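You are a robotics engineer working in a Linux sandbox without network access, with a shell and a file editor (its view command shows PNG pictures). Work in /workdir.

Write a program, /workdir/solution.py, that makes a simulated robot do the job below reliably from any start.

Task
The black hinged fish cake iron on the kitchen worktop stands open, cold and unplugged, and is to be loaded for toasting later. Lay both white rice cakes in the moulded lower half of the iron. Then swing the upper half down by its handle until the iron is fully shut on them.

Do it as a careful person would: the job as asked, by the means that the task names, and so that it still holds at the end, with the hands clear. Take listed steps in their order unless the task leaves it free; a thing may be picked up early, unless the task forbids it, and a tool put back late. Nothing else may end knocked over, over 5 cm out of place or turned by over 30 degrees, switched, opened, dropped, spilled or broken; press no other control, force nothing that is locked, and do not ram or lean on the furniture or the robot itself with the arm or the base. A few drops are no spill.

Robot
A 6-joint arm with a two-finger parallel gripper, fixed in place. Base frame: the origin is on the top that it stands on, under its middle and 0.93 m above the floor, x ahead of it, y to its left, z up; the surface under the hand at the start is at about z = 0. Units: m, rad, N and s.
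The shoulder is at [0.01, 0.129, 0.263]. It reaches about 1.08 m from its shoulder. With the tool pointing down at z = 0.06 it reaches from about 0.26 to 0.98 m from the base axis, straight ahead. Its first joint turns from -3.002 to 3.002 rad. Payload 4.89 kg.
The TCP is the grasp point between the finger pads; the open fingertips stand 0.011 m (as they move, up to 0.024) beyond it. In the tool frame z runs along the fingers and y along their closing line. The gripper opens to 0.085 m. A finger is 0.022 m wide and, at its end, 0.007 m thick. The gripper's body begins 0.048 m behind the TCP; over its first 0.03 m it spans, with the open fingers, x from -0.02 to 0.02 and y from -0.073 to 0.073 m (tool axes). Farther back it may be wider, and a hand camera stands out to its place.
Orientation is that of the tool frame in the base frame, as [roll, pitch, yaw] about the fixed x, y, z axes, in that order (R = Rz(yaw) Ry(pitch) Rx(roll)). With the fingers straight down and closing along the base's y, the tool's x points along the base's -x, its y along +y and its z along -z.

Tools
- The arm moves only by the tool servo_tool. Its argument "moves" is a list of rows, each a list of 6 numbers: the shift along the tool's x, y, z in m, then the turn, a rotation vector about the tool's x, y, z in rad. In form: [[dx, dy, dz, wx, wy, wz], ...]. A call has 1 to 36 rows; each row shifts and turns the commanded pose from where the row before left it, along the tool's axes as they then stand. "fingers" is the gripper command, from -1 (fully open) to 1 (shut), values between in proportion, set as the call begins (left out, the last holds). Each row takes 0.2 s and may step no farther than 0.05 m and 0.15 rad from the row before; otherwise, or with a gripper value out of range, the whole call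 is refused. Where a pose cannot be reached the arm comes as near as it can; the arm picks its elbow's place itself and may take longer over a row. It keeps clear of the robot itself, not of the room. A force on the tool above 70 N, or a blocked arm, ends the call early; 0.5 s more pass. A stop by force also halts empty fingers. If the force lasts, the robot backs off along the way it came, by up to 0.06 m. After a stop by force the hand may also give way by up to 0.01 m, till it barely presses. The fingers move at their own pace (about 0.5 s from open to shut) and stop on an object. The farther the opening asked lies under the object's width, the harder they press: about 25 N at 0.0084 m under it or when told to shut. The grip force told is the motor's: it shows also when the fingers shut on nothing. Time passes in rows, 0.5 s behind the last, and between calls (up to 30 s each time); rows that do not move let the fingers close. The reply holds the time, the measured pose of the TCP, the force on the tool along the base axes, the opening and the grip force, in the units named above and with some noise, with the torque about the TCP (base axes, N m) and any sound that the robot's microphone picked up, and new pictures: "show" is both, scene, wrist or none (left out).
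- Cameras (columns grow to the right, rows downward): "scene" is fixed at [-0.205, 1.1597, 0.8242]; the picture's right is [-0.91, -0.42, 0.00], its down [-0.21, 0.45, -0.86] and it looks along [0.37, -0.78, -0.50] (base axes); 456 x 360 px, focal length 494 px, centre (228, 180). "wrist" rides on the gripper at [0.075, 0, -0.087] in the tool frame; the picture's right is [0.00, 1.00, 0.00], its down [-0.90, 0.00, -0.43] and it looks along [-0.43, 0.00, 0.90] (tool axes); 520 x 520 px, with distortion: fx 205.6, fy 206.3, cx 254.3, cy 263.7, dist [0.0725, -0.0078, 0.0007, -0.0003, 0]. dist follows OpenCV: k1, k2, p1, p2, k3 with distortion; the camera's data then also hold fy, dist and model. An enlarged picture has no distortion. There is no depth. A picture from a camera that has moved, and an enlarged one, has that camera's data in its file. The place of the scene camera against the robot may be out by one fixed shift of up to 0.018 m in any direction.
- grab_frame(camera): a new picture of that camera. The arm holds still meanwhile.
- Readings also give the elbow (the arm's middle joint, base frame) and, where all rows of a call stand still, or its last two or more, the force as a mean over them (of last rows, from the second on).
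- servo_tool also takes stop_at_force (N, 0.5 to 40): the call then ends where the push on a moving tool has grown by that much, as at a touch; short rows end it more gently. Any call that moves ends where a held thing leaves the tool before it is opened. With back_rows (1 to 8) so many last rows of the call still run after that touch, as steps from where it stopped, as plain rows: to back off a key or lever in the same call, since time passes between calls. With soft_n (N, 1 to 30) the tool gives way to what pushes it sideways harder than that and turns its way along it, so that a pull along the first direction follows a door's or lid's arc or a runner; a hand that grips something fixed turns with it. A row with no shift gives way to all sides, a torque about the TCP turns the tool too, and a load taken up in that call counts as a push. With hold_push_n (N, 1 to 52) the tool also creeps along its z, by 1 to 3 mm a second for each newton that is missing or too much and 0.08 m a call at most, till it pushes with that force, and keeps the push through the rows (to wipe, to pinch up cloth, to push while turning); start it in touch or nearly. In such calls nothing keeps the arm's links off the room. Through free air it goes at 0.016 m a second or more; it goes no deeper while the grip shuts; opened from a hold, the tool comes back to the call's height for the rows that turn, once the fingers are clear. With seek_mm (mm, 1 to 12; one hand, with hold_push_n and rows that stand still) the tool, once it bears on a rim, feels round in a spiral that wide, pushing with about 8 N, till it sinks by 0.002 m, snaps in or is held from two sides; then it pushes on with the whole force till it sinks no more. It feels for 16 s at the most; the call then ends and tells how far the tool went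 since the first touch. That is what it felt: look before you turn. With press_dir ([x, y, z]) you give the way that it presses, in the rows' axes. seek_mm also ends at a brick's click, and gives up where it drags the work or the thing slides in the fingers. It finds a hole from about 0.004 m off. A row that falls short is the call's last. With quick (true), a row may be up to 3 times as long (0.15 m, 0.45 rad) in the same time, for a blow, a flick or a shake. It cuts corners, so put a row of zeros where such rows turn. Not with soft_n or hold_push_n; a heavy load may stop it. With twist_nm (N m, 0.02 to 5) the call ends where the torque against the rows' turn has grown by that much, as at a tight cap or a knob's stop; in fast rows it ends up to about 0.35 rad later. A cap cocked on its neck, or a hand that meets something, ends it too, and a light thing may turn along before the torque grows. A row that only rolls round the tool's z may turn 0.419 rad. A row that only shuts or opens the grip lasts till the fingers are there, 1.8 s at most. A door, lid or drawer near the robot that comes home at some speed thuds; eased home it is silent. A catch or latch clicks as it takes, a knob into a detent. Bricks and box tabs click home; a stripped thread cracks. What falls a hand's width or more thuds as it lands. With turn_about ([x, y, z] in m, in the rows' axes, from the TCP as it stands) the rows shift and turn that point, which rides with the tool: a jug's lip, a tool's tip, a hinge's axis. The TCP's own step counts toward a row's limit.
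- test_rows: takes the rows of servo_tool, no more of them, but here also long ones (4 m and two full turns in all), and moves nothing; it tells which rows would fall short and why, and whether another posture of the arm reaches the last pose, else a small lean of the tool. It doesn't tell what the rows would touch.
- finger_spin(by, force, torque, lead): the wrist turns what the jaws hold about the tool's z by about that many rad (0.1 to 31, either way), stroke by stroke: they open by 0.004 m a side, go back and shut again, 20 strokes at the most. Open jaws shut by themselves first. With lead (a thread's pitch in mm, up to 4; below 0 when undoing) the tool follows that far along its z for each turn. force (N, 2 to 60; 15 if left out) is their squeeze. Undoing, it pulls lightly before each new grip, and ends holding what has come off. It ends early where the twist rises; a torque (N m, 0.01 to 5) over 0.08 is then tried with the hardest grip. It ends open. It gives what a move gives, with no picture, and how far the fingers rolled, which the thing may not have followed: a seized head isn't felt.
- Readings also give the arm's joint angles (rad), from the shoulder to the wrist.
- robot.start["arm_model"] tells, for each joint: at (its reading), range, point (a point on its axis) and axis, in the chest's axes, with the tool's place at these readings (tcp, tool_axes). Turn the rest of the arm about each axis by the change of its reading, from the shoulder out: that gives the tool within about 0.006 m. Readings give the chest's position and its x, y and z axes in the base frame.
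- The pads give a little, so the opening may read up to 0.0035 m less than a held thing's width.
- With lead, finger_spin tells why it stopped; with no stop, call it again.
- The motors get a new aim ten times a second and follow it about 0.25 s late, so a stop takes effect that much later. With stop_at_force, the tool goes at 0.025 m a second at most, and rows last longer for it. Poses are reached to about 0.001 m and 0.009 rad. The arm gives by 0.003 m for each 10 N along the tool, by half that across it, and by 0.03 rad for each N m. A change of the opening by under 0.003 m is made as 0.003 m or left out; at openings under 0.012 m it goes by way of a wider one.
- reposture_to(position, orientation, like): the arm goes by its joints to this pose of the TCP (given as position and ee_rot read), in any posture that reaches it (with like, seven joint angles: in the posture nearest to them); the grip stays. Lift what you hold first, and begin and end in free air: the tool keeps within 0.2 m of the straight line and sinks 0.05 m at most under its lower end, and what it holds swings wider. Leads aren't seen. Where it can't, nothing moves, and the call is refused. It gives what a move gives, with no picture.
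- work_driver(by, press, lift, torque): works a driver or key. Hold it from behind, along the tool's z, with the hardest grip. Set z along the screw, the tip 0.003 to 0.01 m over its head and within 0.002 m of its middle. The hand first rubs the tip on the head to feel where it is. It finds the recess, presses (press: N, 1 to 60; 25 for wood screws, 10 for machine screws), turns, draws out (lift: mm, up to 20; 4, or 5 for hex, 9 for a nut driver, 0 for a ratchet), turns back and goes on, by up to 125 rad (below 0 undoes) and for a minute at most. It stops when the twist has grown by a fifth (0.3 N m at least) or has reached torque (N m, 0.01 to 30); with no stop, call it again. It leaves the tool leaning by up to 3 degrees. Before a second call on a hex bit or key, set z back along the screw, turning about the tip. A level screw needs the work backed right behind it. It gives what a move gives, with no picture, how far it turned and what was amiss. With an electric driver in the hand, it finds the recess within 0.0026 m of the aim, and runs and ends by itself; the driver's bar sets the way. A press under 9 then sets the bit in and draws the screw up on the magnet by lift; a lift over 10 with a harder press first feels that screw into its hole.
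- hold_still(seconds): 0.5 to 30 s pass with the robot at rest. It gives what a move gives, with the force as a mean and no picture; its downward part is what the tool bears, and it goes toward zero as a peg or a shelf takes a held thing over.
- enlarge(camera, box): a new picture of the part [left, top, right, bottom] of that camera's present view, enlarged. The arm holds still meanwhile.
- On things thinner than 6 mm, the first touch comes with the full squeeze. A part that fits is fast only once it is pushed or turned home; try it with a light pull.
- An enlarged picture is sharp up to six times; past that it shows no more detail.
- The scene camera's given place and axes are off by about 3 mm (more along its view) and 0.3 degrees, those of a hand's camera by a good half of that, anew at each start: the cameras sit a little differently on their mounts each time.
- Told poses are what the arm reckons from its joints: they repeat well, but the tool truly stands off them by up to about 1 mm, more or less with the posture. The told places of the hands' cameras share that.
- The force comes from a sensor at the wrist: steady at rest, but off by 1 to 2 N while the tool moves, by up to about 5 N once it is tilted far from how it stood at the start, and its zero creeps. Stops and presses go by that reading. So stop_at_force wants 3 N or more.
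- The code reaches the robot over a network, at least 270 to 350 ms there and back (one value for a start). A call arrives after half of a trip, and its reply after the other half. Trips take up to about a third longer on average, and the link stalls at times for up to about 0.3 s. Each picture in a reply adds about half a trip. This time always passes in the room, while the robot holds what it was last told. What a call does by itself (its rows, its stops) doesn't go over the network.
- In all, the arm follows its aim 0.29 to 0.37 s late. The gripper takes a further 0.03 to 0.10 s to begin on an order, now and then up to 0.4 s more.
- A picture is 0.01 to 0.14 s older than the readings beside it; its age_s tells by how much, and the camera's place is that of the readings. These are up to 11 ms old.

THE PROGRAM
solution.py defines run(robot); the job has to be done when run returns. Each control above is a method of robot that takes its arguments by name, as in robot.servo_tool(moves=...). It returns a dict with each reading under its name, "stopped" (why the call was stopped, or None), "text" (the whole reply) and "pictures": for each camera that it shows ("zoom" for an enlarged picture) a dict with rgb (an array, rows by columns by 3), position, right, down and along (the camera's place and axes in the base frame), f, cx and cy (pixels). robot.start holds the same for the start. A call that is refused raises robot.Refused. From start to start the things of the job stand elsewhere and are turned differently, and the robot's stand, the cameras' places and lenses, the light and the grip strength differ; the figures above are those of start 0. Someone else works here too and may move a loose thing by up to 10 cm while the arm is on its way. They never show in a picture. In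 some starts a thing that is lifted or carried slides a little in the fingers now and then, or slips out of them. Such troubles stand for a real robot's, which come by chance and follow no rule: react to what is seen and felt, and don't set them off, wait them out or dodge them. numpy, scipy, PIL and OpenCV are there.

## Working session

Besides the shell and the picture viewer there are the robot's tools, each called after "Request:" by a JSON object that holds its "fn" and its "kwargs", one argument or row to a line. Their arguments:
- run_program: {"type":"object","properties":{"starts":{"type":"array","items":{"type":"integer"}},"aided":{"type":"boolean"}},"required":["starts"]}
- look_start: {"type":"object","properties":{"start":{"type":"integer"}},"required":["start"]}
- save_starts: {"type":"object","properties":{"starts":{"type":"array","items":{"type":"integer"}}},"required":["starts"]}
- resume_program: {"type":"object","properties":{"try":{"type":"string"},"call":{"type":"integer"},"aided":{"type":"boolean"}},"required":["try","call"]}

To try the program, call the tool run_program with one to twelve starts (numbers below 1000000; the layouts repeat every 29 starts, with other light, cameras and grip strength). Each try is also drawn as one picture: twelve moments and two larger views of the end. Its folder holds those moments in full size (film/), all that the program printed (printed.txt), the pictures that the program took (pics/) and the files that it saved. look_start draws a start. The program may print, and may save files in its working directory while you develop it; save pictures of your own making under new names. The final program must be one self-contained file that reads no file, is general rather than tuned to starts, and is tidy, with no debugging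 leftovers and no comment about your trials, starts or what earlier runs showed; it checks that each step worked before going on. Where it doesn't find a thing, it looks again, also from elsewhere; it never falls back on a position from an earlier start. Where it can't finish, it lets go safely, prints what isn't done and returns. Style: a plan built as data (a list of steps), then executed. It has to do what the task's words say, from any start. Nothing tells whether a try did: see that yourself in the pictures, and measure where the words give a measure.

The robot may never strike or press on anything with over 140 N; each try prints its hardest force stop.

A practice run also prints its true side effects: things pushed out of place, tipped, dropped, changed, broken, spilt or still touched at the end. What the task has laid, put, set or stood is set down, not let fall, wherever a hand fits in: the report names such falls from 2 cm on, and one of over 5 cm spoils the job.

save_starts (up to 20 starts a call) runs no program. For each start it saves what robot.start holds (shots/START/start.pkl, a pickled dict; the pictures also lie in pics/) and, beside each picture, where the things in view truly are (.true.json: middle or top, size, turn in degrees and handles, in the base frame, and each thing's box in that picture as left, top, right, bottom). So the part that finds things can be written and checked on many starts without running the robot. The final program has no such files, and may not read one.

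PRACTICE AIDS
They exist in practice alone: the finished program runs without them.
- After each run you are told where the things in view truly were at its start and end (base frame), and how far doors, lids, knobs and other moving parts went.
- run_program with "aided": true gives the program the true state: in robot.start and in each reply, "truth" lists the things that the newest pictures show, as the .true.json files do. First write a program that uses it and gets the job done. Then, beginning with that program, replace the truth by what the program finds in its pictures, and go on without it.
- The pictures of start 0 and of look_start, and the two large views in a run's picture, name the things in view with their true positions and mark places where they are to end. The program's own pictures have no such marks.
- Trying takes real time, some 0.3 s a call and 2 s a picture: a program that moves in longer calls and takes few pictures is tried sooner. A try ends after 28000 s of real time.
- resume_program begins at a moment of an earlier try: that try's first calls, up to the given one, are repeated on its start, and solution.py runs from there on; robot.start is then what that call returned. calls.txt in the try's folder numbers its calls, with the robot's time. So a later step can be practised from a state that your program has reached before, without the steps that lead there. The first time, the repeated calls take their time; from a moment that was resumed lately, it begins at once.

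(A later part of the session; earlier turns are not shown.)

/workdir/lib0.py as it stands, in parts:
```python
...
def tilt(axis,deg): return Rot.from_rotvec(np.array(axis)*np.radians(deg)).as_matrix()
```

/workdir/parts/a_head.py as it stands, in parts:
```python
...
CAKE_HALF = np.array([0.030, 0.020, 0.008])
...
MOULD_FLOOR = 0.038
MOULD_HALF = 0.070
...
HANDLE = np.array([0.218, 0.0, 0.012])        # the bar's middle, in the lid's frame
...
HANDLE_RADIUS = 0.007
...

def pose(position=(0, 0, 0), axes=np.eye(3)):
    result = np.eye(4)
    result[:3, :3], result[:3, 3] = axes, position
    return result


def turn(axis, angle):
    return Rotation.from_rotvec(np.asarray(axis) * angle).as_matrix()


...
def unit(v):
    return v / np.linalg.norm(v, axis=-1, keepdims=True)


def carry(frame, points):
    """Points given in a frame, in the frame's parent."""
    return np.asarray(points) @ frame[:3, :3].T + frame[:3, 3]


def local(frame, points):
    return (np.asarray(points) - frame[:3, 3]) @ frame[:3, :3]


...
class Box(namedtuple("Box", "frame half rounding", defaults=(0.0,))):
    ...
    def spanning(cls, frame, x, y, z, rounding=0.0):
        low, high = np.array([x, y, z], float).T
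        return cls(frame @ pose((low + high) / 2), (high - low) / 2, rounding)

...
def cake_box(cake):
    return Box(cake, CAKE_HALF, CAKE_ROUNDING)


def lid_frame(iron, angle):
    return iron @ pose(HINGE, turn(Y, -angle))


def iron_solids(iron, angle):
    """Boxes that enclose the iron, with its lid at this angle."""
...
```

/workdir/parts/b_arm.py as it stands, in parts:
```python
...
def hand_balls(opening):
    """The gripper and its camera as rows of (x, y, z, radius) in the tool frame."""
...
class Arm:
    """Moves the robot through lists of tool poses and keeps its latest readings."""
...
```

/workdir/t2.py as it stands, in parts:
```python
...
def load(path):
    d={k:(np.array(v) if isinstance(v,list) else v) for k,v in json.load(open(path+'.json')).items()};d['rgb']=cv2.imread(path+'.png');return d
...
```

```bash
cd /workdir/parts; cat > c_see.py <<'E'

# ---------------------------------------------------------------- seeing

class View:
    """One picture with its camera. What the robot's own body hides reads as NaN."""

    def __init__(self, picture, body):
        self.eye = np.asarray(picture["position"], float)
        self.axes = np.array([picture[name] for name in ("right", "down", "along")], float)
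        self.focal = np.array([picture["f"], picture.get("fy", picture["f"])])
        self.middle = np.array([picture["cx"], picture["cy"]]) - 0.5
        self.distortion = picture.get("dist", np.zeros(5))
        self.rgb = cv2.GaussianBlur(np.asarray(picture["rgb"], np.float32), (0, 0), 0.7)
        self.light = np.sqrt(self.rgb.mean(2) + 4)
        self.light[self.outline(body)] = np.nan

    def outline(self, balls):
        mask = np.zeros(self.light.shape, np.uint8)
        angles = np.linspace(0, 2 * np.pi, 16, endpoint=False)[:, None]
        for ball in balls:
            ray, radius = ball[:3] - self.eye, ball[3] + 0.002
            if np.linalg.norm(ray) < 1.5 * radius:
                continue
            side = unit(np.cross(ray, self.axes[0]))
            ring = radius * (np.cos(angles) * side + np.sin(angles) * unit(np.cross(ray, side)))
            rim = self.pixels(ball[:3] + ring)
            if np.isfinite(rim).all():
                cv2.fillConvexPoly(mask, np.round(rim).astype(np.int32), 1)
        return mask > 0

    def pixels(self, points):
        x, y, z = np.moveaxis((points - self.eye) @ self.axes.T, -1, 0)
        z = np.where((z > 0.005) & (np.hypot(x, y) < 2.4 * z), z, np.nan)
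        x, y = x / z, y / z
        k1, k2, p1, p2, k3 = self.distortion
        r2 = x * x + y * y
        gain = 1 + r2 * (k1 + r2 * (k2 + r2 * k3))
        bent = np.stack([x * gain + 2 * p1 * x * y + p2 * (r2 + 2 * x * x),
                         y * gain + 2 * p2 * x * y + p1 * (r2 + 2 * y * y)], -1)
        return self.middle + self.focal * bent

    def sample(self, points, image=None):
        """The picture's values (by default the root of the brightness) at points in space."""
        columns, rows = np.moveaxis(np.nan_to_num(self.pixels(points), nan=-9), -1, 0)
        return ndimage.map_coordinates(self.light if image is None else image, [rows, columns],
                                       order=1, cval=np.nan)

    def blocked(self, points, solids):
        """Which points lie behind or in one of the boxes."""
        hidden = np.zeros(len(points), bool)
        for box in solids:
            eye = local(box.frame, self.eye)
            ray = local(box.frame, points) - eye + 1e-9
            planes = np.array([(-box.half - eye) / ray, (box.half - eye) / ray])
            enters, leaves = planes.min(0).max(1), planes.max(0).min(1)
            hidden |= (enters < leaves) & (enters < 0.99) & (leaves > 0)
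        return hidden


class Grid:
    """A square raster over the worktop."""

    def __init__(self, middle, half, cell):
        self.cell = cell
        steps = np.arange(-half, half, cell)
        self.corner = np.asarray(middle[:2]) - half
        self.xy = np.stack(np.meshgrid(middle[0] + steps, middle[1] + steps, indexing="ij"), -1)

    def points(self, height):
        return np.dstack([self.xy, np.full(self.xy.shape[:2], height)])

    def lookup(self, image, points):
        return ndimage.map_coordinates(image, ((points[:, :2] - self.corner) / self.cell).T,
                                       order=1, mode="nearest")

    def around(self, image, offsets):
        """For each offset (m), the image as read that far from every cell."""
        steps = np.round(np.asarray(offsets)[:, :2] / self.cell).astype(int)
        pad, size = np.abs(steps).max(), len(image)
        padded = np.pad(image, pad, constant_values=np.nan)
        return np.array([padded[pad + i:pad + i + size, pad + j:pad + j + size] for i, j in steps])

    def peaks(self, score, apart, count):
        """Cells of the highest local maxima."""
        score = np.nan_to_num(score, nan=-np.inf)
        top = np.isfinite(score) & (score == ndimage.maximum_filter(score, int(apart / self.cell) * 2 + 1))
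        return sorted(map(tuple, np.argwhere(top)), key=lambda cell: -score[cell])[:count]


def known_mean(values, axis=0, share=0.5):
    """The mean of what is not NaN; NaN where less than that share is known."""
    known = np.isfinite(values).sum(axis)
    mean = np.nansum(values, axis) / np.maximum(known, 1)
    return np.where(known >= share * values.shape[axis], mean, np.nan)


def silhouette(box, eye, spacing):
    """Points on the outline of a rounded box as seen from a place, and their outward normals."""
    inner, seen_from = box.half - box.rounding, local(box.frame, eye)
    points, normals = [np.zeros((0, 3))], [np.zeros((0, 3))]
    for k, (a, b) in itertools.product(range(3), itertools.product((-1, 1), repeat=2)):
        i, j = (k + 1) % 3, (k + 2) % 3
        if (a * seen_from[i] > inner[i]) == (b * seen_from[j] > inner[j]):
            continue
        count = int(round(2 * inner[k] / spacing))
        edge = np.zeros((count, 3))
        edge[:, i], edge[:, j] = a * inner[i], b * inner[j]
        edge[:, k] = inner[k] * ((2 * np.arange(count) + 1) / max(count, 1) - 1)
        normal = unit(np.cross(np.eye(3)[k], edge - seen_from))
        normal *= np.sign((normal * edge).sum(1))[:, None]
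        points.append(edge + box.rounding * normal)
        normals.append(normal)
    return carry(box.frame, np.vstack(points)), np.vstack(normals) @ box.frame[:3, :3].T


def find_edges(view, points, normals, reach, sign):
    """Offsets along the normals to the best edge, and its contrast; sign +1: brighter outside."""
    offsets = np.linspace(-reach - 0.0015, reach + 0.0015, int(reach / 0.00025) + 7)
    light = view.sample(points[:, None] + offsets[:, None] * normals[:, None])
    rise = sign * (light[:, 6:] - light[:, :-6])
    offsets = offsets[3:-3]
    best = np.nan_to_num(rise * (1 - 0.3 * (offsets / reach) ** 2)).argmax(1)
    rows = np.arange(len(points))
    contrast = rise[rows, best] / np.fmax(light[rows, best], light[rows, best + 6])
    return offsets[best], np.where(np.isfinite(light).all(1), contrast, np.nan)


Fit = namedtuple("Fit", "frame support seen")


def fit_outline(views, frame, outline, sign, freedom, reaches):
    """Move a frame until outline(frame, view) lies on edges in all the views.

    The columns of freedom are the motions allowed (shift, turn), each of a likely size.
    The fit's support is the share of the outline in view that has an edge on it.
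    """
    moved = np.zeros(freedom.shape[1])
    for reach in reaches:
        found = []
        for view in views:
            points, normals = outline(frame, view)
            slopes = np.c_[normals, np.cross(points - frame[:3, 3], normals)] @ freedom
            found.append(np.column_stack([*find_edges(view, points, normals, reach, sign), slopes]))
        found = np.vstack(found)
        whole, found = len(found), found[np.isfinite(found[:, 1])]
        if len(found) < 8:
            return Fit(frame, 0.0, 0.0)
        offsets, contrast, slopes = found[:, 0], found[:, 1], found[:, 2:]
        step = np.zeros_like(moved)
        for _ in range(4):
            miss = (offsets - slopes @ step) / (0.3 * reach)
            weights = np.clip(contrast / 0.15, 0, 1) / (1 + miss ** 2) / (0.6 * reach) ** 2
            step = np.linalg.solve(slopes.T * weights @ slopes + np.eye(len(step)),
                                   slopes.T * weights @ offsets - moved)
        moved += step
        shift, spin = np.split(freedom @ step, 2)
        frame = pose(frame[:3, 3] + shift, turn(spin, 1) @ frame[:3, :3])
    on_edge = np.clip(contrast / 0.08, 0, 1) * (np.abs(offsets - slopes @ step) < 0.0013)
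    return Fit(frame, on_edge.mean(), len(found) / whole)


def guess_irons(views, count=4):
    """Likely poses of the open iron: a dark slab, lighter on three sides, a dark lid on the fourth."""
    grid = Grid((0, 0), 1.1, 0.008)
    along_side, across = np.linspace(-0.05, 0.11, 6), np.linspace(-0.08, 0.08, 6)
    sides = [(np.array([(x, y * 0.084, 0) for x in along_side]), y * 0.032 * Y) for y in (-1, 1)]
    sides.append((np.array([(0.109, y, 0) for y in across]), 0.032 * X))
    mould = np.array(list(itertools.product((-0.05, 0, 0.05), (-0.05, 0, 0.05), (0,))))
    lid = np.array([(-0.125, y, 0) for y in across * 0.85])
    yaws = np.radians(np.arange(0, 360, 5))
    scores = np.zeros((len(yaws), *grid.xy.shape[:2]), np.float32)
    for view in views:
        low, slab, high, lid_low, lid_high = (np.log(view.sample(grid.points(z)))
                                              for z in (0, 0.025, 0.055, 0.14, 0.21))
        outside = np.maximum(low, high)
        for score, yaw in zip(scores, yaws):
            spin = turn(Z, yaw).T
            dark = known_mean(grid.around(slab, mould @ spin))
            for inner, out in sides:
                rise = (grid.around(outside, (inner + out) @ spin)
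                        - np.fmax(grid.around(slab, inner @ spin), dark))
                score += np.nan_to_num(known_mean(np.clip(rise, -0.2, 0.35)))
            for level in (lid_low, lid_high):
                lighter = known_mean(np.clip(grid.around(level, lid @ spin) - dark - 0.3, 0, 0.4))
                score -= np.nan_to_num(lighter, nan=0.05)
    best = np.where(np.linalg.norm(grid.xy, axis=-1) > 0.25, scores.max(0), np.nan)
    return [pose((*grid.xy[cell], 0), turn(Z, yaws[scores[:, cell[0], cell[1]].argmax()]))
            for cell in grid.peaks(best, 0.03, count)]


def iron_outline(iron, view):
    """The outline of the iron's base, without the part under the lid."""
    body = Box.spanning(iron, (-0.088, 0.12), (-0.094, 0.094), (0.003, 0.036), 0.006)
    ledge = Box.spanning(iron, (0.089, 0.125), (-0.098, 0.098), (0.003, 0.040), 0.005)
    parts = []
    for box, (first, last) in ((body, (-0.06, 0.075)), (ledge, (0.094, 0.2))):
        points, normals = silhouette(box, view.eye, 0.005)
        x, facing = local(iron, points)[:, 0], normals @ iron[:3, 0]
        parts.append(np.c_[points, normals][(x > first) & (x < last) & (facing > -0.3)])
    return np.hsplit(np.vstack(parts), 2)


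def fit_iron(views, guess):
    freedom = np.diag([0.03, 0.03, 0, 0, 0, 0.2])[:, [0, 1, 5]]
    return fit_outline(views, guess, iron_outline, +1, freedom,
                       (0.02, 0.014, 0.008, 0.005, 0.003, 0.003))


def shows_lamps(view, iron):
    """Whether the iron's red and green lamps are where this pose puts them."""
    red, green = view.rgb[..., 0], view.rgb[..., 1]
    redness = (red - green) / (red + green + 10)
    spots = carry(iron, [(0.109, y, 0.041) for y in (-0.071, -0.056, -0.03, 0.0)])
    at_red, at_green, *plain = view.sample(spots, redness)
    return at_red - np.mean(plain) > 0.06 and np.mean(plain) - at_green > 0.06


def lid_angle_in(views, iron):
    """The lid's angle at which its outline and handle lie best on edges, and how well they do."""
    angles, scores = np.radians(np.arange(-4, 112, 0.5)), []
    for angle in angles:
        lid = lid_frame(iron, angle)
        shell = Box.spanning(lid, (0.008, 0.184), (-0.095, 0.095), (0.0, 0.022), 0.008)
        bar = Box(lid @ pose(HANDLE), HANDLE_RADIUS + np.array([0, 0.034, 0]) + 1e-4, HANDLE_RADIUS)
        parts = []
        for box, others in ((shell, []), (bar, [shell])):
            contrasts = []
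            for view in views:
                points, normals = silhouette(box, view.eye, 0.006)
                inner, outer = (view.sample(points + side * 0.002 * normals) for side in (-1, 1))
                keep = (local(lid, points)[:, 0] > 0.04) & ~view.blocked(points, others)
                contrasts.append((np.abs(np.log(outer / inner)))[keep])
            contrasts = np.clip(np.concatenate(contrasts) / 0.15, 0, 1)
            parts.append(np.nan_to_num(contrasts, nan=0.25).mean() if len(contrasts) else 0.25)
        scores.append(np.mean(parts))
    scores = ndimage.gaussian_filter1d(np.array(scores), 1.0)
    return angles[scores.argmax()], scores.max()


def cake_seeds(views, middle, half, count):
    """Places where something of a cake's size is lighter than what is around it."""
    grid = Grid(middle, half, 0.004)
    angles = np.linspace(0, 2 * np.pi, 16, endpoint=False)
    ring = np.c_[np.cos(angles), np.sin(angles)]
    heights, scores = (0.012, 0.03, 0.05, 0.07), []
    for height in heights:
        responses = []
        for view in views:
            light = view.sample(grid.points(height)) / np.nanpercentile(view.light, 99)
            core = grid.around(light, np.vstack([0.009 * ring[::2], [(0, 0)]])).min(0)
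            rise = np.clip(core - grid.around(light, 0.044 * ring), -0.05, 0.25)
            responses.append(known_mean(rise) * np.clip(core, 0, 0.9) ** 2)
        scores.append(np.nansum(responses, 0))
    best = ndimage.gaussian_filter(np.max(scores, 0), 1.0)
    return [np.r_[grid.xy[cell], heights[np.argmax([score[cell] for score in scores])]]
            for cell in grid.peaks(best, 0.016, count) if best[cell] > 0.02]


def cake_outline(solids):
    def outline(cake, view):
        points, normals = silhouette(cake_box(cake), view.eye, 0.005)
        keep = ~view.blocked(points, solids)
        return points[keep], normals[keep]
    return outline


def is_white(views, cake):
    """Whether a cake at this pose would be evenly light and colourless."""
    spots = carry(cake, np.array(list(itertools.product((-1, 0, 1), (-1, 0, 1), (0,)))) * CAKE_HALF * 0.5)
    lights, tints = [], []
    for view in views:
        light = view.sample(spots)
        if np.isfinite(light).sum() >= 5:
            colour = [np.nanmean(view.sample(spots, view.rgb[..., k])) for k in range(3)]
            lights.append(np.nanpercentile(light, 25) / np.nanpercentile(view.light, 99))
            tints.append(1 - min(colour) / max(colour))
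    return bool(lights) and np.median(lights) > 0.72 and np.median(tints) < 0.3


def fit_cake(views, guess, solids, flat):
    """Fit a cake's pose. A flat fit keeps the guess's height and tilt."""
    freedom = np.diag([0.02, 0.02, 0.01, 0.15, 0.15, 0.5])[:, [0, 1, 5] if flat else slice(None)]
    return fit_outline(views, guess, cake_outline(solids), -1, freedom,
                       (0.012, 0.009, 0.006, 0.004, 0.003, 0.003))


def resting_height(iron, position):
    """The height of the middle of a cake that lies flat at this place."""
    in_mould = np.abs(local(iron, position)[:2]).max() < MOULD_HALF
    return CAKE_HALF[2] + (MOULD_FLOOR if in_mould else 0)


def cake_at(views, seed, iron, solids):
    """The best fit near a seed: lying flat if that explains the views, else in any attitude."""
    def quality(fit):
        return fit.support * min(1, 0.4 + fit.seen)

    spins = [turn(Z, yaw) for yaw in np.radians(np.arange(0, 180, 30))]
    level = np.r_[seed[:2], resting_height(iron, seed)]
    best = max((fit_cake(views, pose(level, spin), solids, True) for spin in spins), key=quality)
    if best.support < 0.9 and len(views) > 1:
        attitudes = [turn(axis, np.radians(angle)) for axis, angle in
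                     ((X, 0), (X, 90), (X, 40), (X, -40), (Y, 30), (Y, -30), (Y, 90))]
        free = max((fit_cake(views, pose(seed, spin @ attitude), solids, False)
                    for spin in spins for attitude in attitudes), key=quality)
        free = max(free, fit_cake(views, free.frame, solids, False), key=quality)
        if quality(free) > quality(best) + 0.1:
            best = free
    return best._replace(support=quality(best))


def find_cakes(views, iron, lid_angle, middle, half, count=2):
    """Poses of up to count cakes within a square of the worktop, the surest first."""
    solids = [box._replace(half=box.half - 0.002) for box in iron_solids(iron, lid_angle)]
    fits = []
    for seed in cake_seeds(views, middle, half, count + 5):
        if sum(fit.support > 0.85 for fit in fits) >= count:
            break
        if any(cake_box(fit.frame).distance(seed) < 0.003 for fit in fits):
            continue
        fit = cake_at(views, seed, iron, solids)
        log("cake fit", np.round(local(iron, seed), 3), np.round(local(iron, fit.frame[:3, 3]), 4), np.round(fit[1:], 2), is_white(views, fit.frame))
        if fit.support > 0.6 and is_white(views, fit.frame):
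            fits.append(fit)
    cakes = []
    for fit in sorted(fits, key=lambda fit: -fit.support):
        if all(cake_box(cake).distance(fit.frame[:3, 3]) > 0.005 for cake in cakes):
            cakes.append(fit.frame)
    return cakes[:count]


class Clutter:
    """Dark things on the worktop other than the iron: thick ones count as tall, thin as cords."""

    TALL, CORD = 0.19, 0.007

    def __init__(self, views, iron):
        self.grid = grid = Grid(iron[:3, 3], 0.6, 0.002)
        floor = grid.points(0.002)
        inside = local(iron, floor)
        off_iron = Box.spanning(np.eye(4), (-0.16, 0.125), (-0.1, 0.1), (-1, 1)).distance(inside)
        beside = (off_iron > 0.02) & (off_iron < 0.08) & (np.abs(inside[..., 0]) < 0.08)
        lights = np.array([view.sample(floor) for view in views])
        lights /= np.array([np.nanmedian(light[beside]) for light in lights])[:, None, None]
        dark = (np.fmax.reduce(lights) < 0.68) & (off_iron > 0.008)
        disc = cv2.getStructuringElement(cv2.MORPH_ELLIPSE, (9, 9))
        thick = cv2.morphologyEx(dark.astype(np.uint8), cv2.MORPH_OPEN, disc) > 0
        self.layers = [(grid.cell * ndimage.distance_transform_edt(~mask), height)
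                       for mask, height in ((thick, self.TALL), (dark, self.CORD)) if mask.any()]

    def distance(self, points):
        return np.min([np.hypot(self.grid.lookup(beside, points), np.maximum(points[:, 2] - top, 0))
                       for beside, top in self.layers] + [np.ones(len(points))], axis=0)

E
cd ..; cat > dev.py <<'E'
import pickle,json,time,glob,os,sys,warnings
exec(''.join(open('/workdir/parts/'+f).read() for f in('a_head.py','b_arm.py','c_see.py','d_plan.py')))
np.set_printoptions(precision=4,suppress=True,linewidth=200)
VERB=[False]
def log(*a):
    if VERB[0]: print(*a)
IRON=pose((0.2475, 0.29, 0), turn(Z, np.radians(135)))
class R0:
    def __init__(s,i): s.start=pickle.load(open(f'/workdir/shots/{i}/start.pkl','rb'))
def start_views(i):
    a=Arm(R0(i));return [View(a.reading['pictures'][c],a.body()) for c in('wrist','scene')]
def err(T,ref=IRON):
    d=np.linalg.inv(ref)@T;return np.r_[d[:2,3]*1000,np.degrees(np.arctan2(d[1,0],d[0,0]))].round(1)
def true_cakes(i):
    T={str(t['centre']):t for c in('scene','wrist') for t in json.load(open(f'/workdir/shots/{i}/pics/000_{c}.true.json'))['things'] if t['name']=='rice cake'}
    return [pose(t['centre'],turn(Z,np.radians(t['yaw']))) for t in T.values()]
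def show(view,pts=(),sc=1,box=None):
    im=(255*(view.rgb[:,:,::-1]/255)**0.6).astype(np.uint8);im[np.isnan(view.light)]//=2;im[np.isnan(view.light),0]=140
    im=cv2.resize(im,None,fx=sc,fy=sc,interpolation=cv2.INTER_CUBIC)
    for P,col in pts:
        for u in view.pixels(P):
            if np.isfinite(u).all(): cv2.circle(im,tuple(int(round((v+.5)*sc-.5)) for v in u),1,col,-1)
    if box: im=im[box[1]*sc:box[3]*sc,box[0]*sc:box[2]*sc]
    return im
E
cat > t5.py <<'E'
from dev import *
for i in range(29):
    v=start_views(i);t=time.time();g=guess_irons(v);t=time.time()-t
    f=fit_iron(v[:1],g[0]);a=lid_angle_in(v[:1],f.frame)
    print(i,[err(x).tolist() for x in g[:2]],err(f.frame),np.round(f[1:],2),shows_lamps(v[0],f.frame),np.degrees(a[0]).round(1),a[1].round(2),round(t,1))
E
python3 t5.py
```

```text
0 [[-58.3, -4.6, 0.0], [-211.1, -180.0, -55.0]] [-42.4  -0.4  -0.4] [0.66 1.  ] False 80.5 0.79 4.4
1 [[-13.1, -4.6, 180.0], [-222.4, -168.6, -95.0]] [  10.6    0.4 -179.7] [0.56 1.  ] False 99.0 0.8 3.7
2 [[-13.1, 6.7, 0.0], [83.1, 1.1, 0.0]] [2.3 1.2 0.2] [0.87 1.  ] False 3.5 0.74 4.3
3 [[9.5, 6.7, -5.0], [-47.0, -38.5, 35.0]] [9.5 1.4 0.4] [0.89 1.  ] True 8.0 0.82 4.0
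4 [[-35.7, 6.7, 0.0], [20.9, 6.7, 0.0]] [-39.   -2.5   0.2] [0.69 1.  ] False 81.0 0.8 4.3
5 [[-24.4, -4.6, 0.0], [-216.7, -185.6, -80.0]] [-39.7  -1.7   0.3] [0.67 1.  ] False 79.5 0.77 3.9
6 [[-81.0, -4.6, 0.0], [-24.4, 6.7, 0.0]] [-56.7  -6.9   0.4] [0.73 1.  ] False 38.5 0.7 3.7
7 [[-30.1, -32.9, 80.0], [-35.7, 6.7, 0.0]] [-23.3 -29.7  90.3] [0.7 1. ] False 83.5 0.64 4.0
8 [[20.9, 6.7, 0.0], [-30.1, -10.3, 0.0]] [ 6.6  3.4 -0.1] [0.71 1.  ] True 9.5 0.78 4.0
9 [[-239.4, -163.0, -65.0], [-58.3, -15.9, 0.0]] [-228.1 -158.6  -64.7] [0.23 0.9 ] False 11.5 0.5 4.4
10 [[-41.4, -10.3, 0.0], [-346.8, 182.1, 25.0]] [-45.3  -2.7   0.1] [0.63 1.  ] False 78.0 0.78 4.7
11 [[15.2, -10.3, -5.0], [-47.0, -15.9, 10.0]] [ 8.1 -5.9 -0. ] [0.85 0.91] False 8.5 0.67 3.4
12 [[3.9, -10.3, 175.0], [15.2, 35.0, -95.0]] [  -4.5   -4.2 -179.9] [0.79 1.  ] False 111.0 0.61 3.7
13 [[15.2, 1.1, 0.0], [-30.1, -10.3, -5.0]] [ 4.5 -0.1 -0.3] [0.66 1.  ] False -0.5 0.78 4.2
14 [[-30.1, -44.2, 40.0], [-75.3, 1.1, 0.0]] [-20.7 -46.9  44.4] [0.34 1.  ] False -4.0 0.6 4.7
15 [[-24.4, -4.6, 0.0], [-228.0, -163.0, -80.0]] [-7.2 -4.8  0.5] [0.72 1.  ] False 93.5 0.85 4.0
16 [[-24.4, 6.7, 0.0], [15.2, 35.0, -85.0]] [-9.1 -3.   0.1] [0.61 1.  ] False 20.5 0.7 3.6
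17 [[-250.7, -185.6, -40.0], [-24.4, -38.5, 85.0]] [-256.1 -186.6  -43.6] [0.27 1.  ] False -3.5 0.54 3.5
18 [[-24.4, -4.6, 5.0], [-1.8, -38.5, 40.0]] [-6.9 -6.5  0.5] [0.71 1.  ] False 91.5 0.73 3.6
19 [[-222.4, -168.6, -80.0], [-24.4, 6.7, 0.0]] [-205.7 -168.7  -85.2] [0.58 0.95] False -4.0 0.45 3.5
20 [[15.2, 1.1, 0.0], [-35.7, -4.6, -5.0]] [-2.6  1.6  0.5] [0.62 1.  ] True 95.5 0.93 3.4
21 [[26.5, 1.1, 0.0], [-69.7, -4.6, 0.0]] [ 0.8 -3.6  0.1] [0.71 1.  ] True 14.0 0.76 3.3
22 [[-30.1, -10.3, -5.0], [32.2, 29.3, -100.0]] [-44.9  -3.6   0.1] [0.68 1.  ] False 79.0 0.75 3.4
23 [[-30.1, -10.3, 0.0], [-222.4, -168.6, -90.0]] [-39.8  -4.   -0.2] [0.58 1.  ] False 80.5 0.78 3.6
24 [[-24.4, -15.9, 0.0], [-205.4, -196.9, -95.0]] [-38.3  -4.2  -0.2] [0.62 1.  ] False 81.5 0.77 3.5
25 [[-30.1, -10.3, 0.0], [20.9, 29.3, -95.0]] [-39.9  -1.    0.5] [0.7 1. ] False 80.5 0.79 3.4
26 [[-18.7, 1.1, 0.0], [-216.7, -163.0, -80.0]] [-7.2 -2.2  0.3] [0.79 1.  ] False 91.0 0.74 3.6
27 [[-222.4, -180.0, -70.0], [-52.7, -10.3, 0.0]] [-213.2 -175.1  -77. ] [0.3 1. ] False 37.5 0.48 3.5
28 [[-18.7, 1.1, 0.0], [20.9, -4.6, -175.0]] [-6.1 -1.6  0.4] [0.91 0.89] False 94.0 0.78 3.4
```

```bash
cd /workdir; cat > t6.py <<'E'
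from dev import *
rows=[]
for i in(0,9,8):
    v=start_views(i);g=Grid((0.27,0.27),0.4,0.0025);r=[]
    for w in v:
        m=np.log(w.sample(g.points(0.025)));im=cv2.applyColorMap(np.clip((np.nan_to_num(m,nan=0)-1.0)/1.8*255,0,255).astype(np.uint8),cv2.COLORMAP_TURBO)
        c=carry(IRON,[(.125,.1,0),(.125,-.1,0),(-.09,-.1,0),(-.09,.1,0)])[:,:2];cv2.polylines(im,[((c-g.corner)/g.cell)[:,::-1].astype(np.int32)],True,(255,255,255))
        r.append(im)
    r.append(cv2.resize(show(v[0]),(320,320)));r.append(cv2.resize(show(v[1]),(405,320)))
    rows.append(np.hstack(r))
cv2.imwrite('my/e6.png',np.vstack(rows))
E
python3 t6.py
```

```text
(no output)
```

View /workdir/my/e6.png

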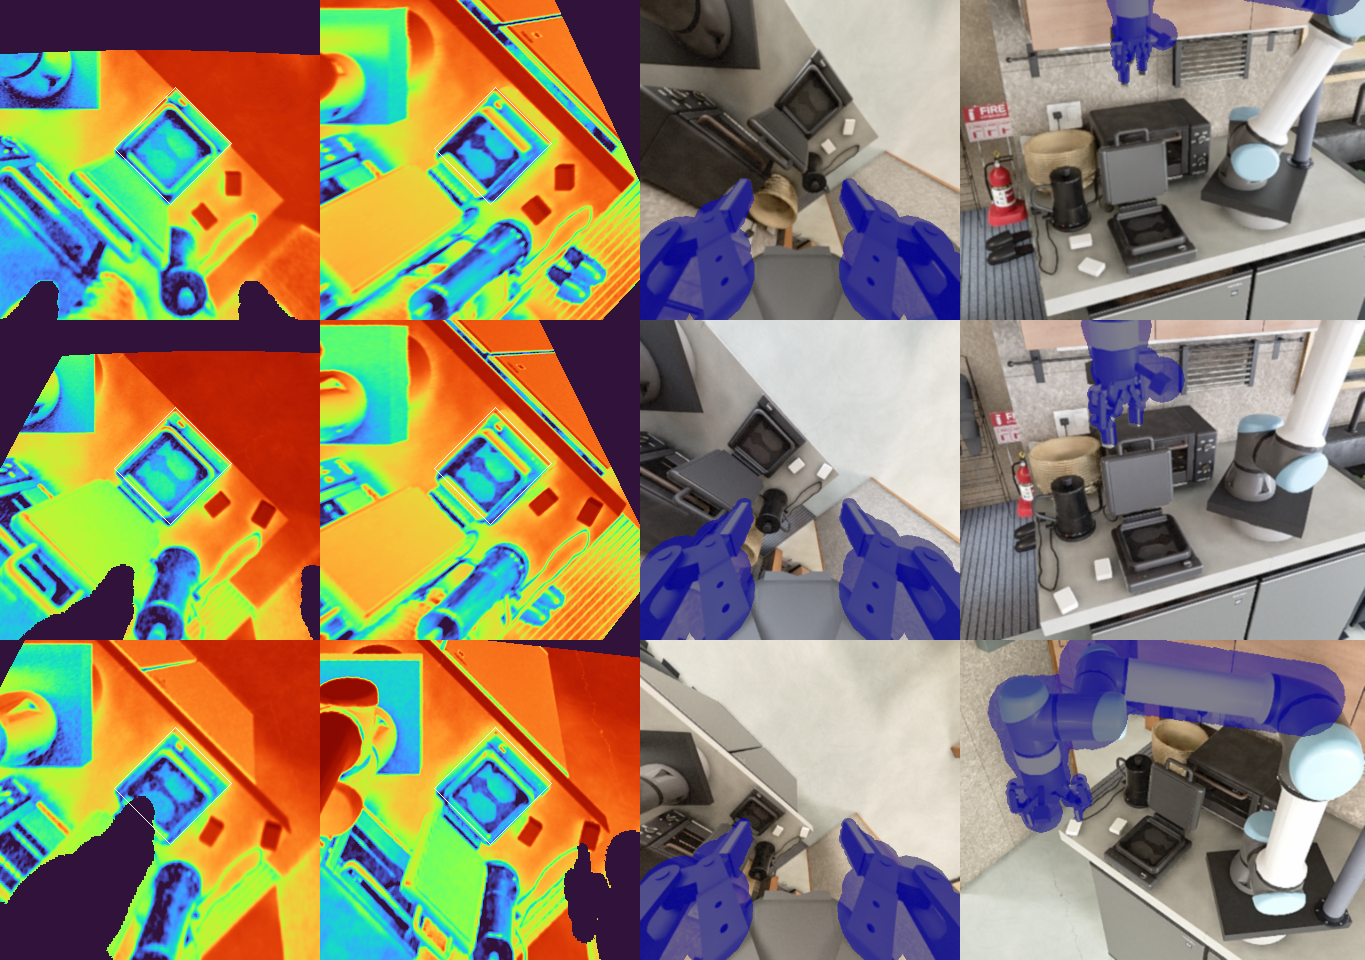

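```bash
cd /workdir/parts; python3 - <<'E'
s=open('c_see.py').read()
def rep(a,b,new):
    global s
    i=s.index(a);j=s.index(b,i);s=s[:i]+new+s[j:]
rep("        self.light[self.outline(body)]","    def pixels",'''        self.light /= np.percentile(self.light, 99)
        self.light[self.covered_by(body)] = np.nan

    def covered_by(self, balls):
        rows, columns = self.light.shape
        pixels = np.mgrid[:columns:2, :rows:2].T.astype(float) + 0.5
        flat = cv2.undistortPoints(((pixels - self.middle) / self.focal).reshape(-1, 1, 2),
                                   np.eye(3), np.asarray(self.distortion, float))
        rays = unit(np.c_[flat[:, 0], np.ones(len(flat))]) @ self.axes
        covered = np.zeros(len(rays), bool)
        for centre, radius in zip(balls[:, :3] - self.eye, balls[:, 3] + 0.002):
            if centre @ centre > radius ** 2:
                covered |= rays @ centre > np.sqrt(centre @ centre - radius ** 2)
        return covered.reshape(pixels.shape[:2]).repeat(2, 0).repeat(2, 1)[:rows, :columns]

    def pixel_size(self, point):
        return max((point - self.eye) @ self.axes[2], 0.05) / self.focal[0]

''')
s=s.replace("by default the root of the brightness","by default its lightness, white being 1")
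s=s.replace(" / np.nanpercentile(view.light, 99)","")
rep("def find_edges","Fit = named",'''def find_edges(view, points, normals, reach, pixel, sign):
    """Offsets along the normals to the best edge, and its contrast; sign +1: lighter outside."""
    count = int(3 * reach / pixel) + 5
    offsets = np.arange(-count, count + 1) * pixel / 3
    light = view.sample(points[:, None] + offsets[:, None] * normals[:, None])
    rise = sign * (light[:, 8:] - light[:, :-8])
    offsets = offsets[4:-4]
    best = np.nan_to_num(rise * (1 - 0.3 * (offsets / offsets[-1]) ** 2)).argmax(1)
    rows = np.arange(len(points))
    contrast = rise[rows, best] / np.fmax(light[rows, best], light[rows, best + 8])
    return offsets[best], np.where(np.isfinite(light).all(1), contrast, np.nan)


''')
rep("            slopes = np.c_[normals","        found = np.vstack",'''            slopes = np.c_[normals, np.cross(points - frame[:3, 3], normals)] @ freedom
            pixel = view.pixel_size(frame[:3, 3])
            edges = find_edges(view, points, normals, max(reach, 2.5 * pixel), pixel, sign)
            found.append(np.column_stack([*edges, np.full(len(points), pixel), slopes]))
''')
s=s.replace("offsets, contrast, slopes = found[:, 0], found[:, 1], found[:, 2:]","(offsets, contrast, pixel), slopes = found[:, :3].T, found[:, 3:]")
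s=s.replace("(np.abs(offsets - slopes @ step) < 0.0013)","(np.abs(offsets - slopes @ step) < 0.0006 + 0.6 * pixel)")
rep("def guess_irons","def iron_outline",'''def dark_slabs(views, count):
    """Poses at which something like the iron's base lies: dark, with lighter worktop on three sides."""
    grid = Grid((0, 0), 1.1, 0.008)
    along_side, across = np.linspace(-0.07, 0.11, 7), np.linspace(-0.08, 0.08, 6)
    sides = [(np.array([(x, y * 0.084, 0) for x in along_side]), y * 0.03 * Y) for y in (-1, 1)]
    sides.append((np.array([(0.109, y, 0) for y in across]), 0.03 * X))
    mould = np.array(list(itertools.product(np.linspace(-0.06, 0.06, 4), repeat=2)))
    yaws = np.radians(np.arange(0, 360, 5))
    scores = np.zeros((len(yaws), *grid.xy.shape[:2]), np.float32)
    for view in views:
        low, slab, high = (view.sample(grid.points(z)).astype(np.float32) for z in (0, 0.025, 0.05))
        outside = np.maximum(low, high)
        for score, yaw in zip(scores, yaws):
            spin = turn(Z, yaw).T
            dark = known_mean(grid.around(slab, mould @ spin[:2]))
            score += np.nan_to_num(np.clip(0.5 - dark, -0.5, 0.15)) * 2
            for inner, out in sides:
                rise = (grid.around(outside, (inner + out) @ spin)
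                        - np.fmax(grid.around(slab, inner @ spin), dark))
                score += np.nan_to_num(known_mean(np.clip(rise, -0.1, 0.25)))
    best = np.where(np.linalg.norm(grid.xy, axis=-1) > 0.25, scores.max(0), np.nan)
    return [pose((*grid.xy[cell], 0), turn(Z, yaws[scores[:, cell[0], cell[1]].argmax()]))
            for cell in grid.peaks(best, 0.06, count)]


''')
s=s.replace("(0.02, 0.014, 0.008, 0.005, 0.003, 0.003))","(0.014, 0.01, 0.007, 0.005, 0.003, 0.003))")
open('c_see.py','w').write(s)
E
cd ..; cat > t5.py <<'E'
from dev import *
for i in range(29):
    v=start_views(i);t=time.time();g=dark_slabs(v,3);t=time.time()-t
    print(i,[err(x).tolist() for x in g[:2]],[ (err(f.frame).tolist(),round(float(f.support),2)) for f in (fit_iron(v[:1],IRON),fit_iron(v[1:],IRON))],round(t,1))
E
python3 t5.py
```

```text
0 [[3.9, -10.3, 0.0], [-228.0, -185.6, -40.0]] [([-4.0, -1.9, -0.1], 0.79), ([18.6, -2.9, 0.1], 0.81)] 5.1
1 [[3.9, -10.3, 0.0], [-211.1, -180.0, -90.0]] [([4.2, -4.8, 0.5], 0.72), ([17.3, -6.1, -0.1], 0.71)] 3.6
2 [[-1.8, 6.7, 0.0], [-222.4, -225.2, 0.0]] [([2.4, 1.7, 0.3], 0.81), ([-5.7, 2.7, 0.0], 0.74)] 3.3
3 [[-13.1, -4.6, 5.0], [-222.4, -213.9, 0.0]] [([9.6, 1.0, 0.1], 0.92), ([3.6, -3.2, 1.7], 0.7)] 4.2
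4 [[-1.8, -4.6, 0.0], [-216.7, -219.6, -80.0]] [([-2.7, -3.0, 0.2], 0.79), ([8.4, 1.8, 0.1], 0.92)] 3.3
5 [[3.9, -10.3, 0.0], [-199.8, -225.2, -95.0]] [([-4.3, -1.8, 1.0], 0.74), ([-13.5, -4.3, -0.0], 0.74)] 3.6
6 [[3.9, 1.1, 0.0], [-233.7, -202.6, 5.0]] [([-11.5, -7.0, 0.4], 0.76), ([11.7, 4.3, 0.2], 0.64)] 3.0
7 [[37.8, 1.1, 180.0], [-233.7, -202.6, 50.0]] [([-9.5, -3.1, 0.4], 0.75), ([-17.5, 7.3, -1.6], 0.67)] 3.1
8 [[20.9, -4.6, 0.0], [-228.0, -253.5, 10.0]] [([6.7, 2.8, -0.3], 0.78), ([6.7, -1.3, 0.4], 0.9)] 3.8
9 [[-7.4, -10.3, 5.0], [-216.7, -196.9, -100.0]] [([-2.8, -4.6, 3.5], 0.53), ([11.0, -6.9, 0.5], 0.92)] 3.0
10 [[-7.4, -10.3, 0.0], [-211.1, -180.0, -90.0]] [([-6.8, -3.9, -0.1], 0.68), ([-0.4, -1.7, 0.8], 0.64)] 4.2
11 [[-13.1, -4.6, 0.0], [-216.7, -219.6, 10.0]] [([8.2, -5.9, 0.4], 0.67), ([2.5, -9.8, -0.3], 0.66)] 3.3
12 [[-1.8, -4.6, 0.0], [-199.8, -202.6, 35.0]] [([2.6, -3.4, 0.8], 0.86), ([18.2, -3.2, -0.1], 0.83)] 4.2
13 [[-7.4, -10.3, 0.0], [-245.0, -213.9, 5.0]] [([4.6, -0.2, -0.4], 0.87), ([3.7, -4.0, 0.1], 0.87)] 3.4
14 [[-1.8, -4.6, -5.0], [-222.4, -202.6, -145.0]] [([4.4, -5.0, 0.3], 0.69), ([14.4, 4.0, 0.8], 0.92)] 3.2
15 [[-7.4, 1.1, 0.0], [-205.4, -174.3, -90.0]] [([-5.7, -4.4, 0.2], 0.69), ([11.2, 4.6, -0.0], 0.68)] 4.1
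16 [[3.9, 1.1, 0.0], [-233.7, -236.5, 0.0]] [([-0.3, -4.5, 0.4], 0.71), ([14.9, 1.0, 0.2], 0.76)] 3.3
17 [[3.9, -10.3, 0.0], [-216.7, -242.2, 80.0]] [([-8.2, -3.7, 0.1], 0.71), ([-18.8, -4.1, 0.3], 0.86)] 3.1
18 [[-13.1, 6.7, 0.0], [-205.4, -185.6, -95.0]] [([-7.0, -6.6, 0.6], 0.75), ([9.9, 1.3, 4.2], 0.38)] 3.3
19 [[9.5, -4.6, 0.0], [-211.1, -180.0, -90.0]] [([-8.1, -3.0, 0.1], 0.74), ([10.6, -6.0, 0.4], 0.85)] 3.3
20 [[-7.4, 1.1, -5.0], [-222.4, -213.9, -125.0]] [([-1.4, 2.2, 0.0], 0.57), ([9.1, 6.9, -0.3], 0.62)] 3.1
21 [[-13.1, -4.6, 0.0], [-228.0, -230.9, 25.0]] [([-8.7, -2.9, 0.1], 0.7), ([-9.3, -5.2, 0.5], 0.91)] 3.7
22 [[-7.4, -10.3, 5.0], [-205.4, -219.6, -90.0]] [([-9.0, -4.0, 0.4], 0.76), ([15.5, -5.3, 0.4], 0.91)] 3.6
23 [[3.9, -10.3, 0.0], [-216.7, -196.9, -95.0]] [([-4.5, -3.7, 0.7], 0.8), ([6.2, -0.0, 0.1], 0.66)] 3.8
24 [[3.9, -10.3, 0.0], [-211.1, -213.9, -90.0]] [([-1.7, -4.6, 0.7], 0.63), ([6.4, -5.4, 0.6], 0.88)] 3.7
25 [[-1.8, -4.6, 0.0], [-216.7, -196.9, -90.0]] [([-5.3, -1.0, 1.0], 0.74), ([13.4, -9.6, 0.5], 0.93)] 3.8
26 [[3.9, 1.1, 0.0], [-205.4, -174.3, -90.0]] [([-7.5, -2.3, 0.4], 0.7), ([-4.2, 3.3, 0.3], 0.89)] 4.1
27 [[-7.4, -10.3, -10.0], [-222.4, -180.0, -70.0]] [([-6.6, -3.2, 0.4], 0.67), ([9.1, -9.6, -0.2], 0.87)] 3.1
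28 [[3.9, 1.1, 0.0], [-205.4, -174.3, -90.0]] [([-5.1, -1.4, 0.4], 0.89), ([-6.2, 7.4, 0.2], 0.91)] 4.0
```

```bash
cd /workdir/parts; python3 - <<'E'
s=open('c_see.py').read()
def rep(a,b,new):
    global s
    i=s.index(a);j=s.index(b,i);s=s[:i]+new+s[j:]
rep("def iron_outline","def lid_angle_in",'''def blobs(view, grid, height, image, count):
    """The strongest small spots of an image on a level plane: places and strengths."""
    values = view.sample(grid.points(height), image)
    known = np.isfinite(values) & np.isfinite(view.sample(grid.points(height)))

    def blurred(size):
        weight = ndimage.gaussian_filter(known.astype(float), size / grid.cell)
        return ndimage.gaussian_filter(np.where(known, values, 0), size / grid.cell) / (weight + 1e-9)

    strength = np.where(known, blurred(0.003) - blurred(0.008), 0)
    found = []
    for i, j in grid.peaks(strength, 0.008, count):
        patch = np.s_[max(i - 10, 0):i + 11, max(j - 10, 0):j + 11]
        weight = np.maximum(strength[patch] - 0.5 * strength[i, j], 0) + 1e-12
        found.append((np.tensordot(weight, grid.xy[patch], 2) / weight.sum(), strength[i, j]))
    return found


def iron_by_marks(view, near):
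    """The iron's pose from its red lamp, green lamp and white label; None if they don't show."""
    grid = Grid(near, 0.19, 0.001)
    red, green = view.rgb[..., 0], view.rgb[..., 1]
    redness = (red - green) / (red + green + 20)
    candidates = [[blob for blob in blobs(view, grid, mark[2], image, count) if blob[1] > least]
                  for mark, image, count, least in
                  zip(MARKS, (redness, -redness, view.light), (15, 15, 60), (0.015, 0.015, 0.04))]
    model = MARKS[:, :2] - MARKS[:, :2].mean(0)
    best, best_strength = None, 0
    for at_red, at_green in itertools.product(*candidates[:2]):
        if np.linalg.norm(at_red[0] - at_green[0]) > 0.02:
            continue
        for at_label in candidates[2]:
            places, strengths = zip(at_red, at_green, at_label)
            centred = places - np.mean(places, 0)
            yaw = np.angle(np.vdot(model @ (1, 1j), centred @ (1, 1j)))
            spin = turn(Z, yaw)
            miss = np.linalg.norm(model @ spin[:2, :2].T - centred, axis=1).max()
            if miss < 0.003 and np.prod(strengths) > best_strength:
                origin = np.r_[np.mean(places, 0) - spin[:2, :2] @ MARKS[:, :2].mean(0), 0]
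                if np.linalg.norm(origin[:2] - near[:2]) < 0.07:
                    best, best_strength = pose(origin, spin), np.prod(strengths)
                    log("marks", np.round(strengths, 3), np.round(miss, 4), origin, np.degrees(yaw), local(IRON0, np.c_[places, MARKS[:, 2]]).round(4).tolist())
    return best


''')
open('c_see.py','w').write(s)
s=open('a_head.py').read()
s=s.replace("HINGE = ","""MARKS = np.array([[0.1085, -0.0710, 0.041],    # red lamp
                  [0.1085, -0.0560, 0.041],    # green lamp
                  [0.1075, 0.0600, 0.045]])    # label on the button
HINGE = """)
open('a_head.py','w').write(s)
E
cd ..; cat >> dev.py <<'E'
IRON0=IRON
def loadpic(path):
    d={k:(np.array(v) if isinstance(v,list) else v) for k,v in json.load(open(path+'.json')).items()};d['rgb']=cv2.imread(path+'.png')[:,:,::-1];return d
def wrist_body(pic,w=0.085):
    R=np.array([pic['right'],pic['down'],pic['along']]).T@np.array([[0,1,0],[-.9,0,-.435],[-.435,0,.9]])
    T=pose(pic['position']-R@np.array([.075,0,-.087]),R);h=hand_balls(w);h[:,:3]=carry(T,h[:,:3]);return h
E
cat > t7.py <<'E'
from dev import *
VERB[0]=True
sh=pickle.load(open('runs/005_start0/explore1.pkl','rb'))
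V={}
for n,p,pp,R in sh:
    v=View(p,wrist_body(p) if n!='s' else np.zeros((0,4)));V[n]=v
    t=time.time();print(n,local(IRON,v.eye));r=iron_by_marks(v,IRON[:3,3]+[.01,.01,0]);print('   ->',None if r is None else err(r),round(time.time()-t,1))
for ns in ('a','b','c','d','e','f','cd','ad','cf'):
    a,s=lid_angle_in([V[n] for n in ns],IRON);print(ns,np.degrees(a),s)
for ns in('a','d','ad','f'):
    t=time.time();c=find_cakes([V[n] for n in ns],IRON,np.radians(100),IRON[:3,3],0.45);print(ns,[(x[:3,3],np.degrees(np.arctan2(x[1,0],x[0,0])).round(1),x[2,2].round(3)) for x in c],time.time()-t)
E
python3 t7.py
```

```text
a [0.1049 0.0006 0.3063]
marks [0.115 0.117 0.166] 0.001 [0.2476 0.2909 0.    ] 135.1542638101363 [[0.1092, -0.0708, 0.041], [0.1093, -0.0561, 0.041], [0.1079, 0.0586, 0.045]]
   -> [ 0.5 -0.7  0.2] 0.4
az [0.1049 0.0006 0.3063]
marks [0.136 0.136 0.182] 0.0005 [0.2473 0.2907 0.    ] 135.04748404946875 [[0.1091, -0.0709, 0.041], [0.1092, -0.0561, 0.041], [0.1081, 0.0593, 0.045]]
   -> [ 0.6 -0.3  0. ] 0.5
b [0.0757 0.001  0.2166]
marks [0.13  0.127 0.146] 0.0006 [0.2475 0.2904 0.    ] 135.1248772781179 [[0.1089, -0.0706, 0.041], [0.109, -0.0559, 0.041], [0.1077, 0.0593, 0.045]]
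   -> [ 0.3 -0.3  0.1] 0.5
bz [0.0757 0.0011 0.2167]
marks [0.135 0.136 0.149] 0.0007 [0.2474 0.2904 0.    ] 135.07396214231943 [[0.1089, -0.0706, 0.041], [0.109, -0.0559, 0.041], [0.1078, 0.0592, 0.045]]
   -> [ 0.4 -0.2  0.1] 0.7
c [ 0.1334 -0.0011  0.2689]
marks [0.026 0.019 0.132] 0.0024 [0.2917 0.316  0.    ] -112.3783368328345 [[0.0098, 0.0794, 0.041], [-0.0031, 0.0698, 0.041], [-0.1083, 0.0274, 0.045]]
   -> [-12.9 -49.6 112.6] 0.5
cz [ 0.1334 -0.0011  0.2688]
marks [0.023 0.023 0.055] 0.0027 [0.2807 0.3163 0.    ] -12.761349875349145 [[-0.1356, -0.0377, 0.041], [-0.127, -0.0524, 0.041], [-0.0623, -0.1524, 0.045]]
   -> [  -4.9  -42.  -147.8] 0.6
d [ 0.1364 -0.1784  0.3363]
marks [0.108 0.113 0.197] 0.0019 [0.2708 0.3004 0.    ] 146.78264707121377 [[0.11, -0.0713, 0.041], [0.1104, -0.0568, 0.041], [0.0836, 0.0573, 0.045]]
   -> [ -9.1 -23.8  11.8] 0.5
dz [ 0.1365 -0.1783  0.3363]
   -> None 0.5
e [ 0.0645 -0.2543  0.3835]
marks [0.059 0.057 0.102] 0.0004 [0.2511 0.2915 0.    ] 135.12405949861784 [[0.1072, -0.0739, 0.041], [0.1073, -0.0596, 0.041], [0.1059, 0.0564, 0.045]]
   -> [-1.4 -3.6  0.1] 0.3
ez [ 0.0645 -0.2543  0.3835]
marks [0.095 0.081 0.125] 0.0004 [0.2511 0.292  0.    ] 135.10505321737253 [[0.1074, -0.0744, 0.041], [0.1076, -0.0599, 0.041], [0.1062, 0.0559, 0.045]]
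   -> [-1.1 -4.   0.1] 0.3
f [-0.0143 -0.0499  0.4362]
marks [0.097 0.093 0.137] 0.0005 [0.2478 0.2907 0.    ] 135.22381297467086 [[0.1091, -0.0709, 0.041], [0.109, -0.0563, 0.041], [0.1076, 0.0592, 0.045]]
   -> [ 0.3 -0.8  0.2] 0.2
fz [-0.0144 -0.0501  0.4363]
marks [0.113 0.113 0.147] 0.0004 [0.2477 0.2906 0.    ] 135.11237734730085 [[0.109, -0.071, 0.041], [0.1087, -0.0563, 0.041], [0.1076, 0.0592, 0.045]]
   -> [ 0.3 -0.6  0.1] 0.3
g [0.2832 0.0002 0.1286]
marks [0.119 0.154 0.15 ] 0.0028 [0.2443 0.294  0.    ] 135.21169999534027 [[0.1136, -0.0695, 0.041], [0.114, -0.0549, 0.041], [0.1124, 0.057, 0.045]]
   -> [ 5.1 -0.5  0.2] 0.2
gz [0.2831 0.0001 0.1287]
marks [0.15  0.155 0.166] 0.0029 [0.2434 0.2935 0.    ] 134.7169367828554 [[0.1134, -0.0693, 0.041], [0.1137, -0.0551, 0.041], [0.1132, 0.057, 0.045]]
   -> [ 5.4  0.4 -0.3] 0.3
s [ 0.9349 -0.295   0.8242]
marks [0.023 0.027 0.087] 0.0016 [0.316 0.31  0.   ] -116.84362243865013 [[-0.0022, 0.0631, 0.041], [-0.0139, 0.0572, 0.041], [-0.1243, 0.0211, 0.045]]
   -> [-34.3 -62.6 108.2] 0.3
a 19.0 0.6743111
b -2.5 0.5188321
c 100.50000000000001 0.88087463
d 1.0 0.65327764
e 16.0 0.5183389
f 99.0 0.7333019
cd 100.50000000000001 0.5807261
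ad -4.0 0.56946486
cf 99.5 0.78939086
cake fit [-0.048 -0.187  0.012] [-0.0518 -0.1865  0.008 ] [1. 1.] True
cake fit [ 0.062 -0.173  0.012] [ 0.0604 -0.1787  0.008 ] [1. 1.] True
a [(array([0.416 , 0.3852, 0.008 ]), np.float64(40.5), np.float64(1.0)), (array([0.3312, 0.4591, 0.008 ]), np.float64(-0.1), np.float64(1.0))] 0.13032269477844238
cake fit [-0.042 -0.187  0.03 ] [-0.0505 -0.1865  0.008 ] [1. 1.] True
cake fit [ 0.062 -0.178  0.012] [ 0.0613 -0.179   0.008 ] [1. 1.] True
d [(array([0.4151, 0.3862, 0.008 ]), np.float64(39.9), np.float64(1.0)), (array([0.3307, 0.4599, 0.008 ]), np.float64(-0.4), np.float64(1.0))] 0.12716197967529297
cake fit [-0.045 -0.184  0.012] [-0.0512 -0.1865  0.008 ] [1. 1.] True
cake fit [ 0.062 -0.178  0.012] [ 0.0608 -0.1788  0.008 ] [1. 1.] True
ad [(array([0.4156, 0.3856, 0.008 ]), np.float64(40.3), np.float64(1.0)), (array([0.3309, 0.4595, 0.008 ]), np.float64(-0.5), np.float64(1.0))] 0.2259066104888916
cake fit [-0.051 -0.184  0.012] [-0.0518 -0.1873  0.008 ] [1. 1.] True
cake fit [ 0.057 -0.178  0.012] [ 0.0605 -0.1789  0.008 ] [0.98 1.  ] True
f [(array([0.4165, 0.3858, 0.008 ]), np.float64(40.9), np.float64(1.0)), (array([0.3312, 0.4593, 0.008 ]), np.float64(-0.2), np.float64(1.0))] 0.12839937210083008
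```

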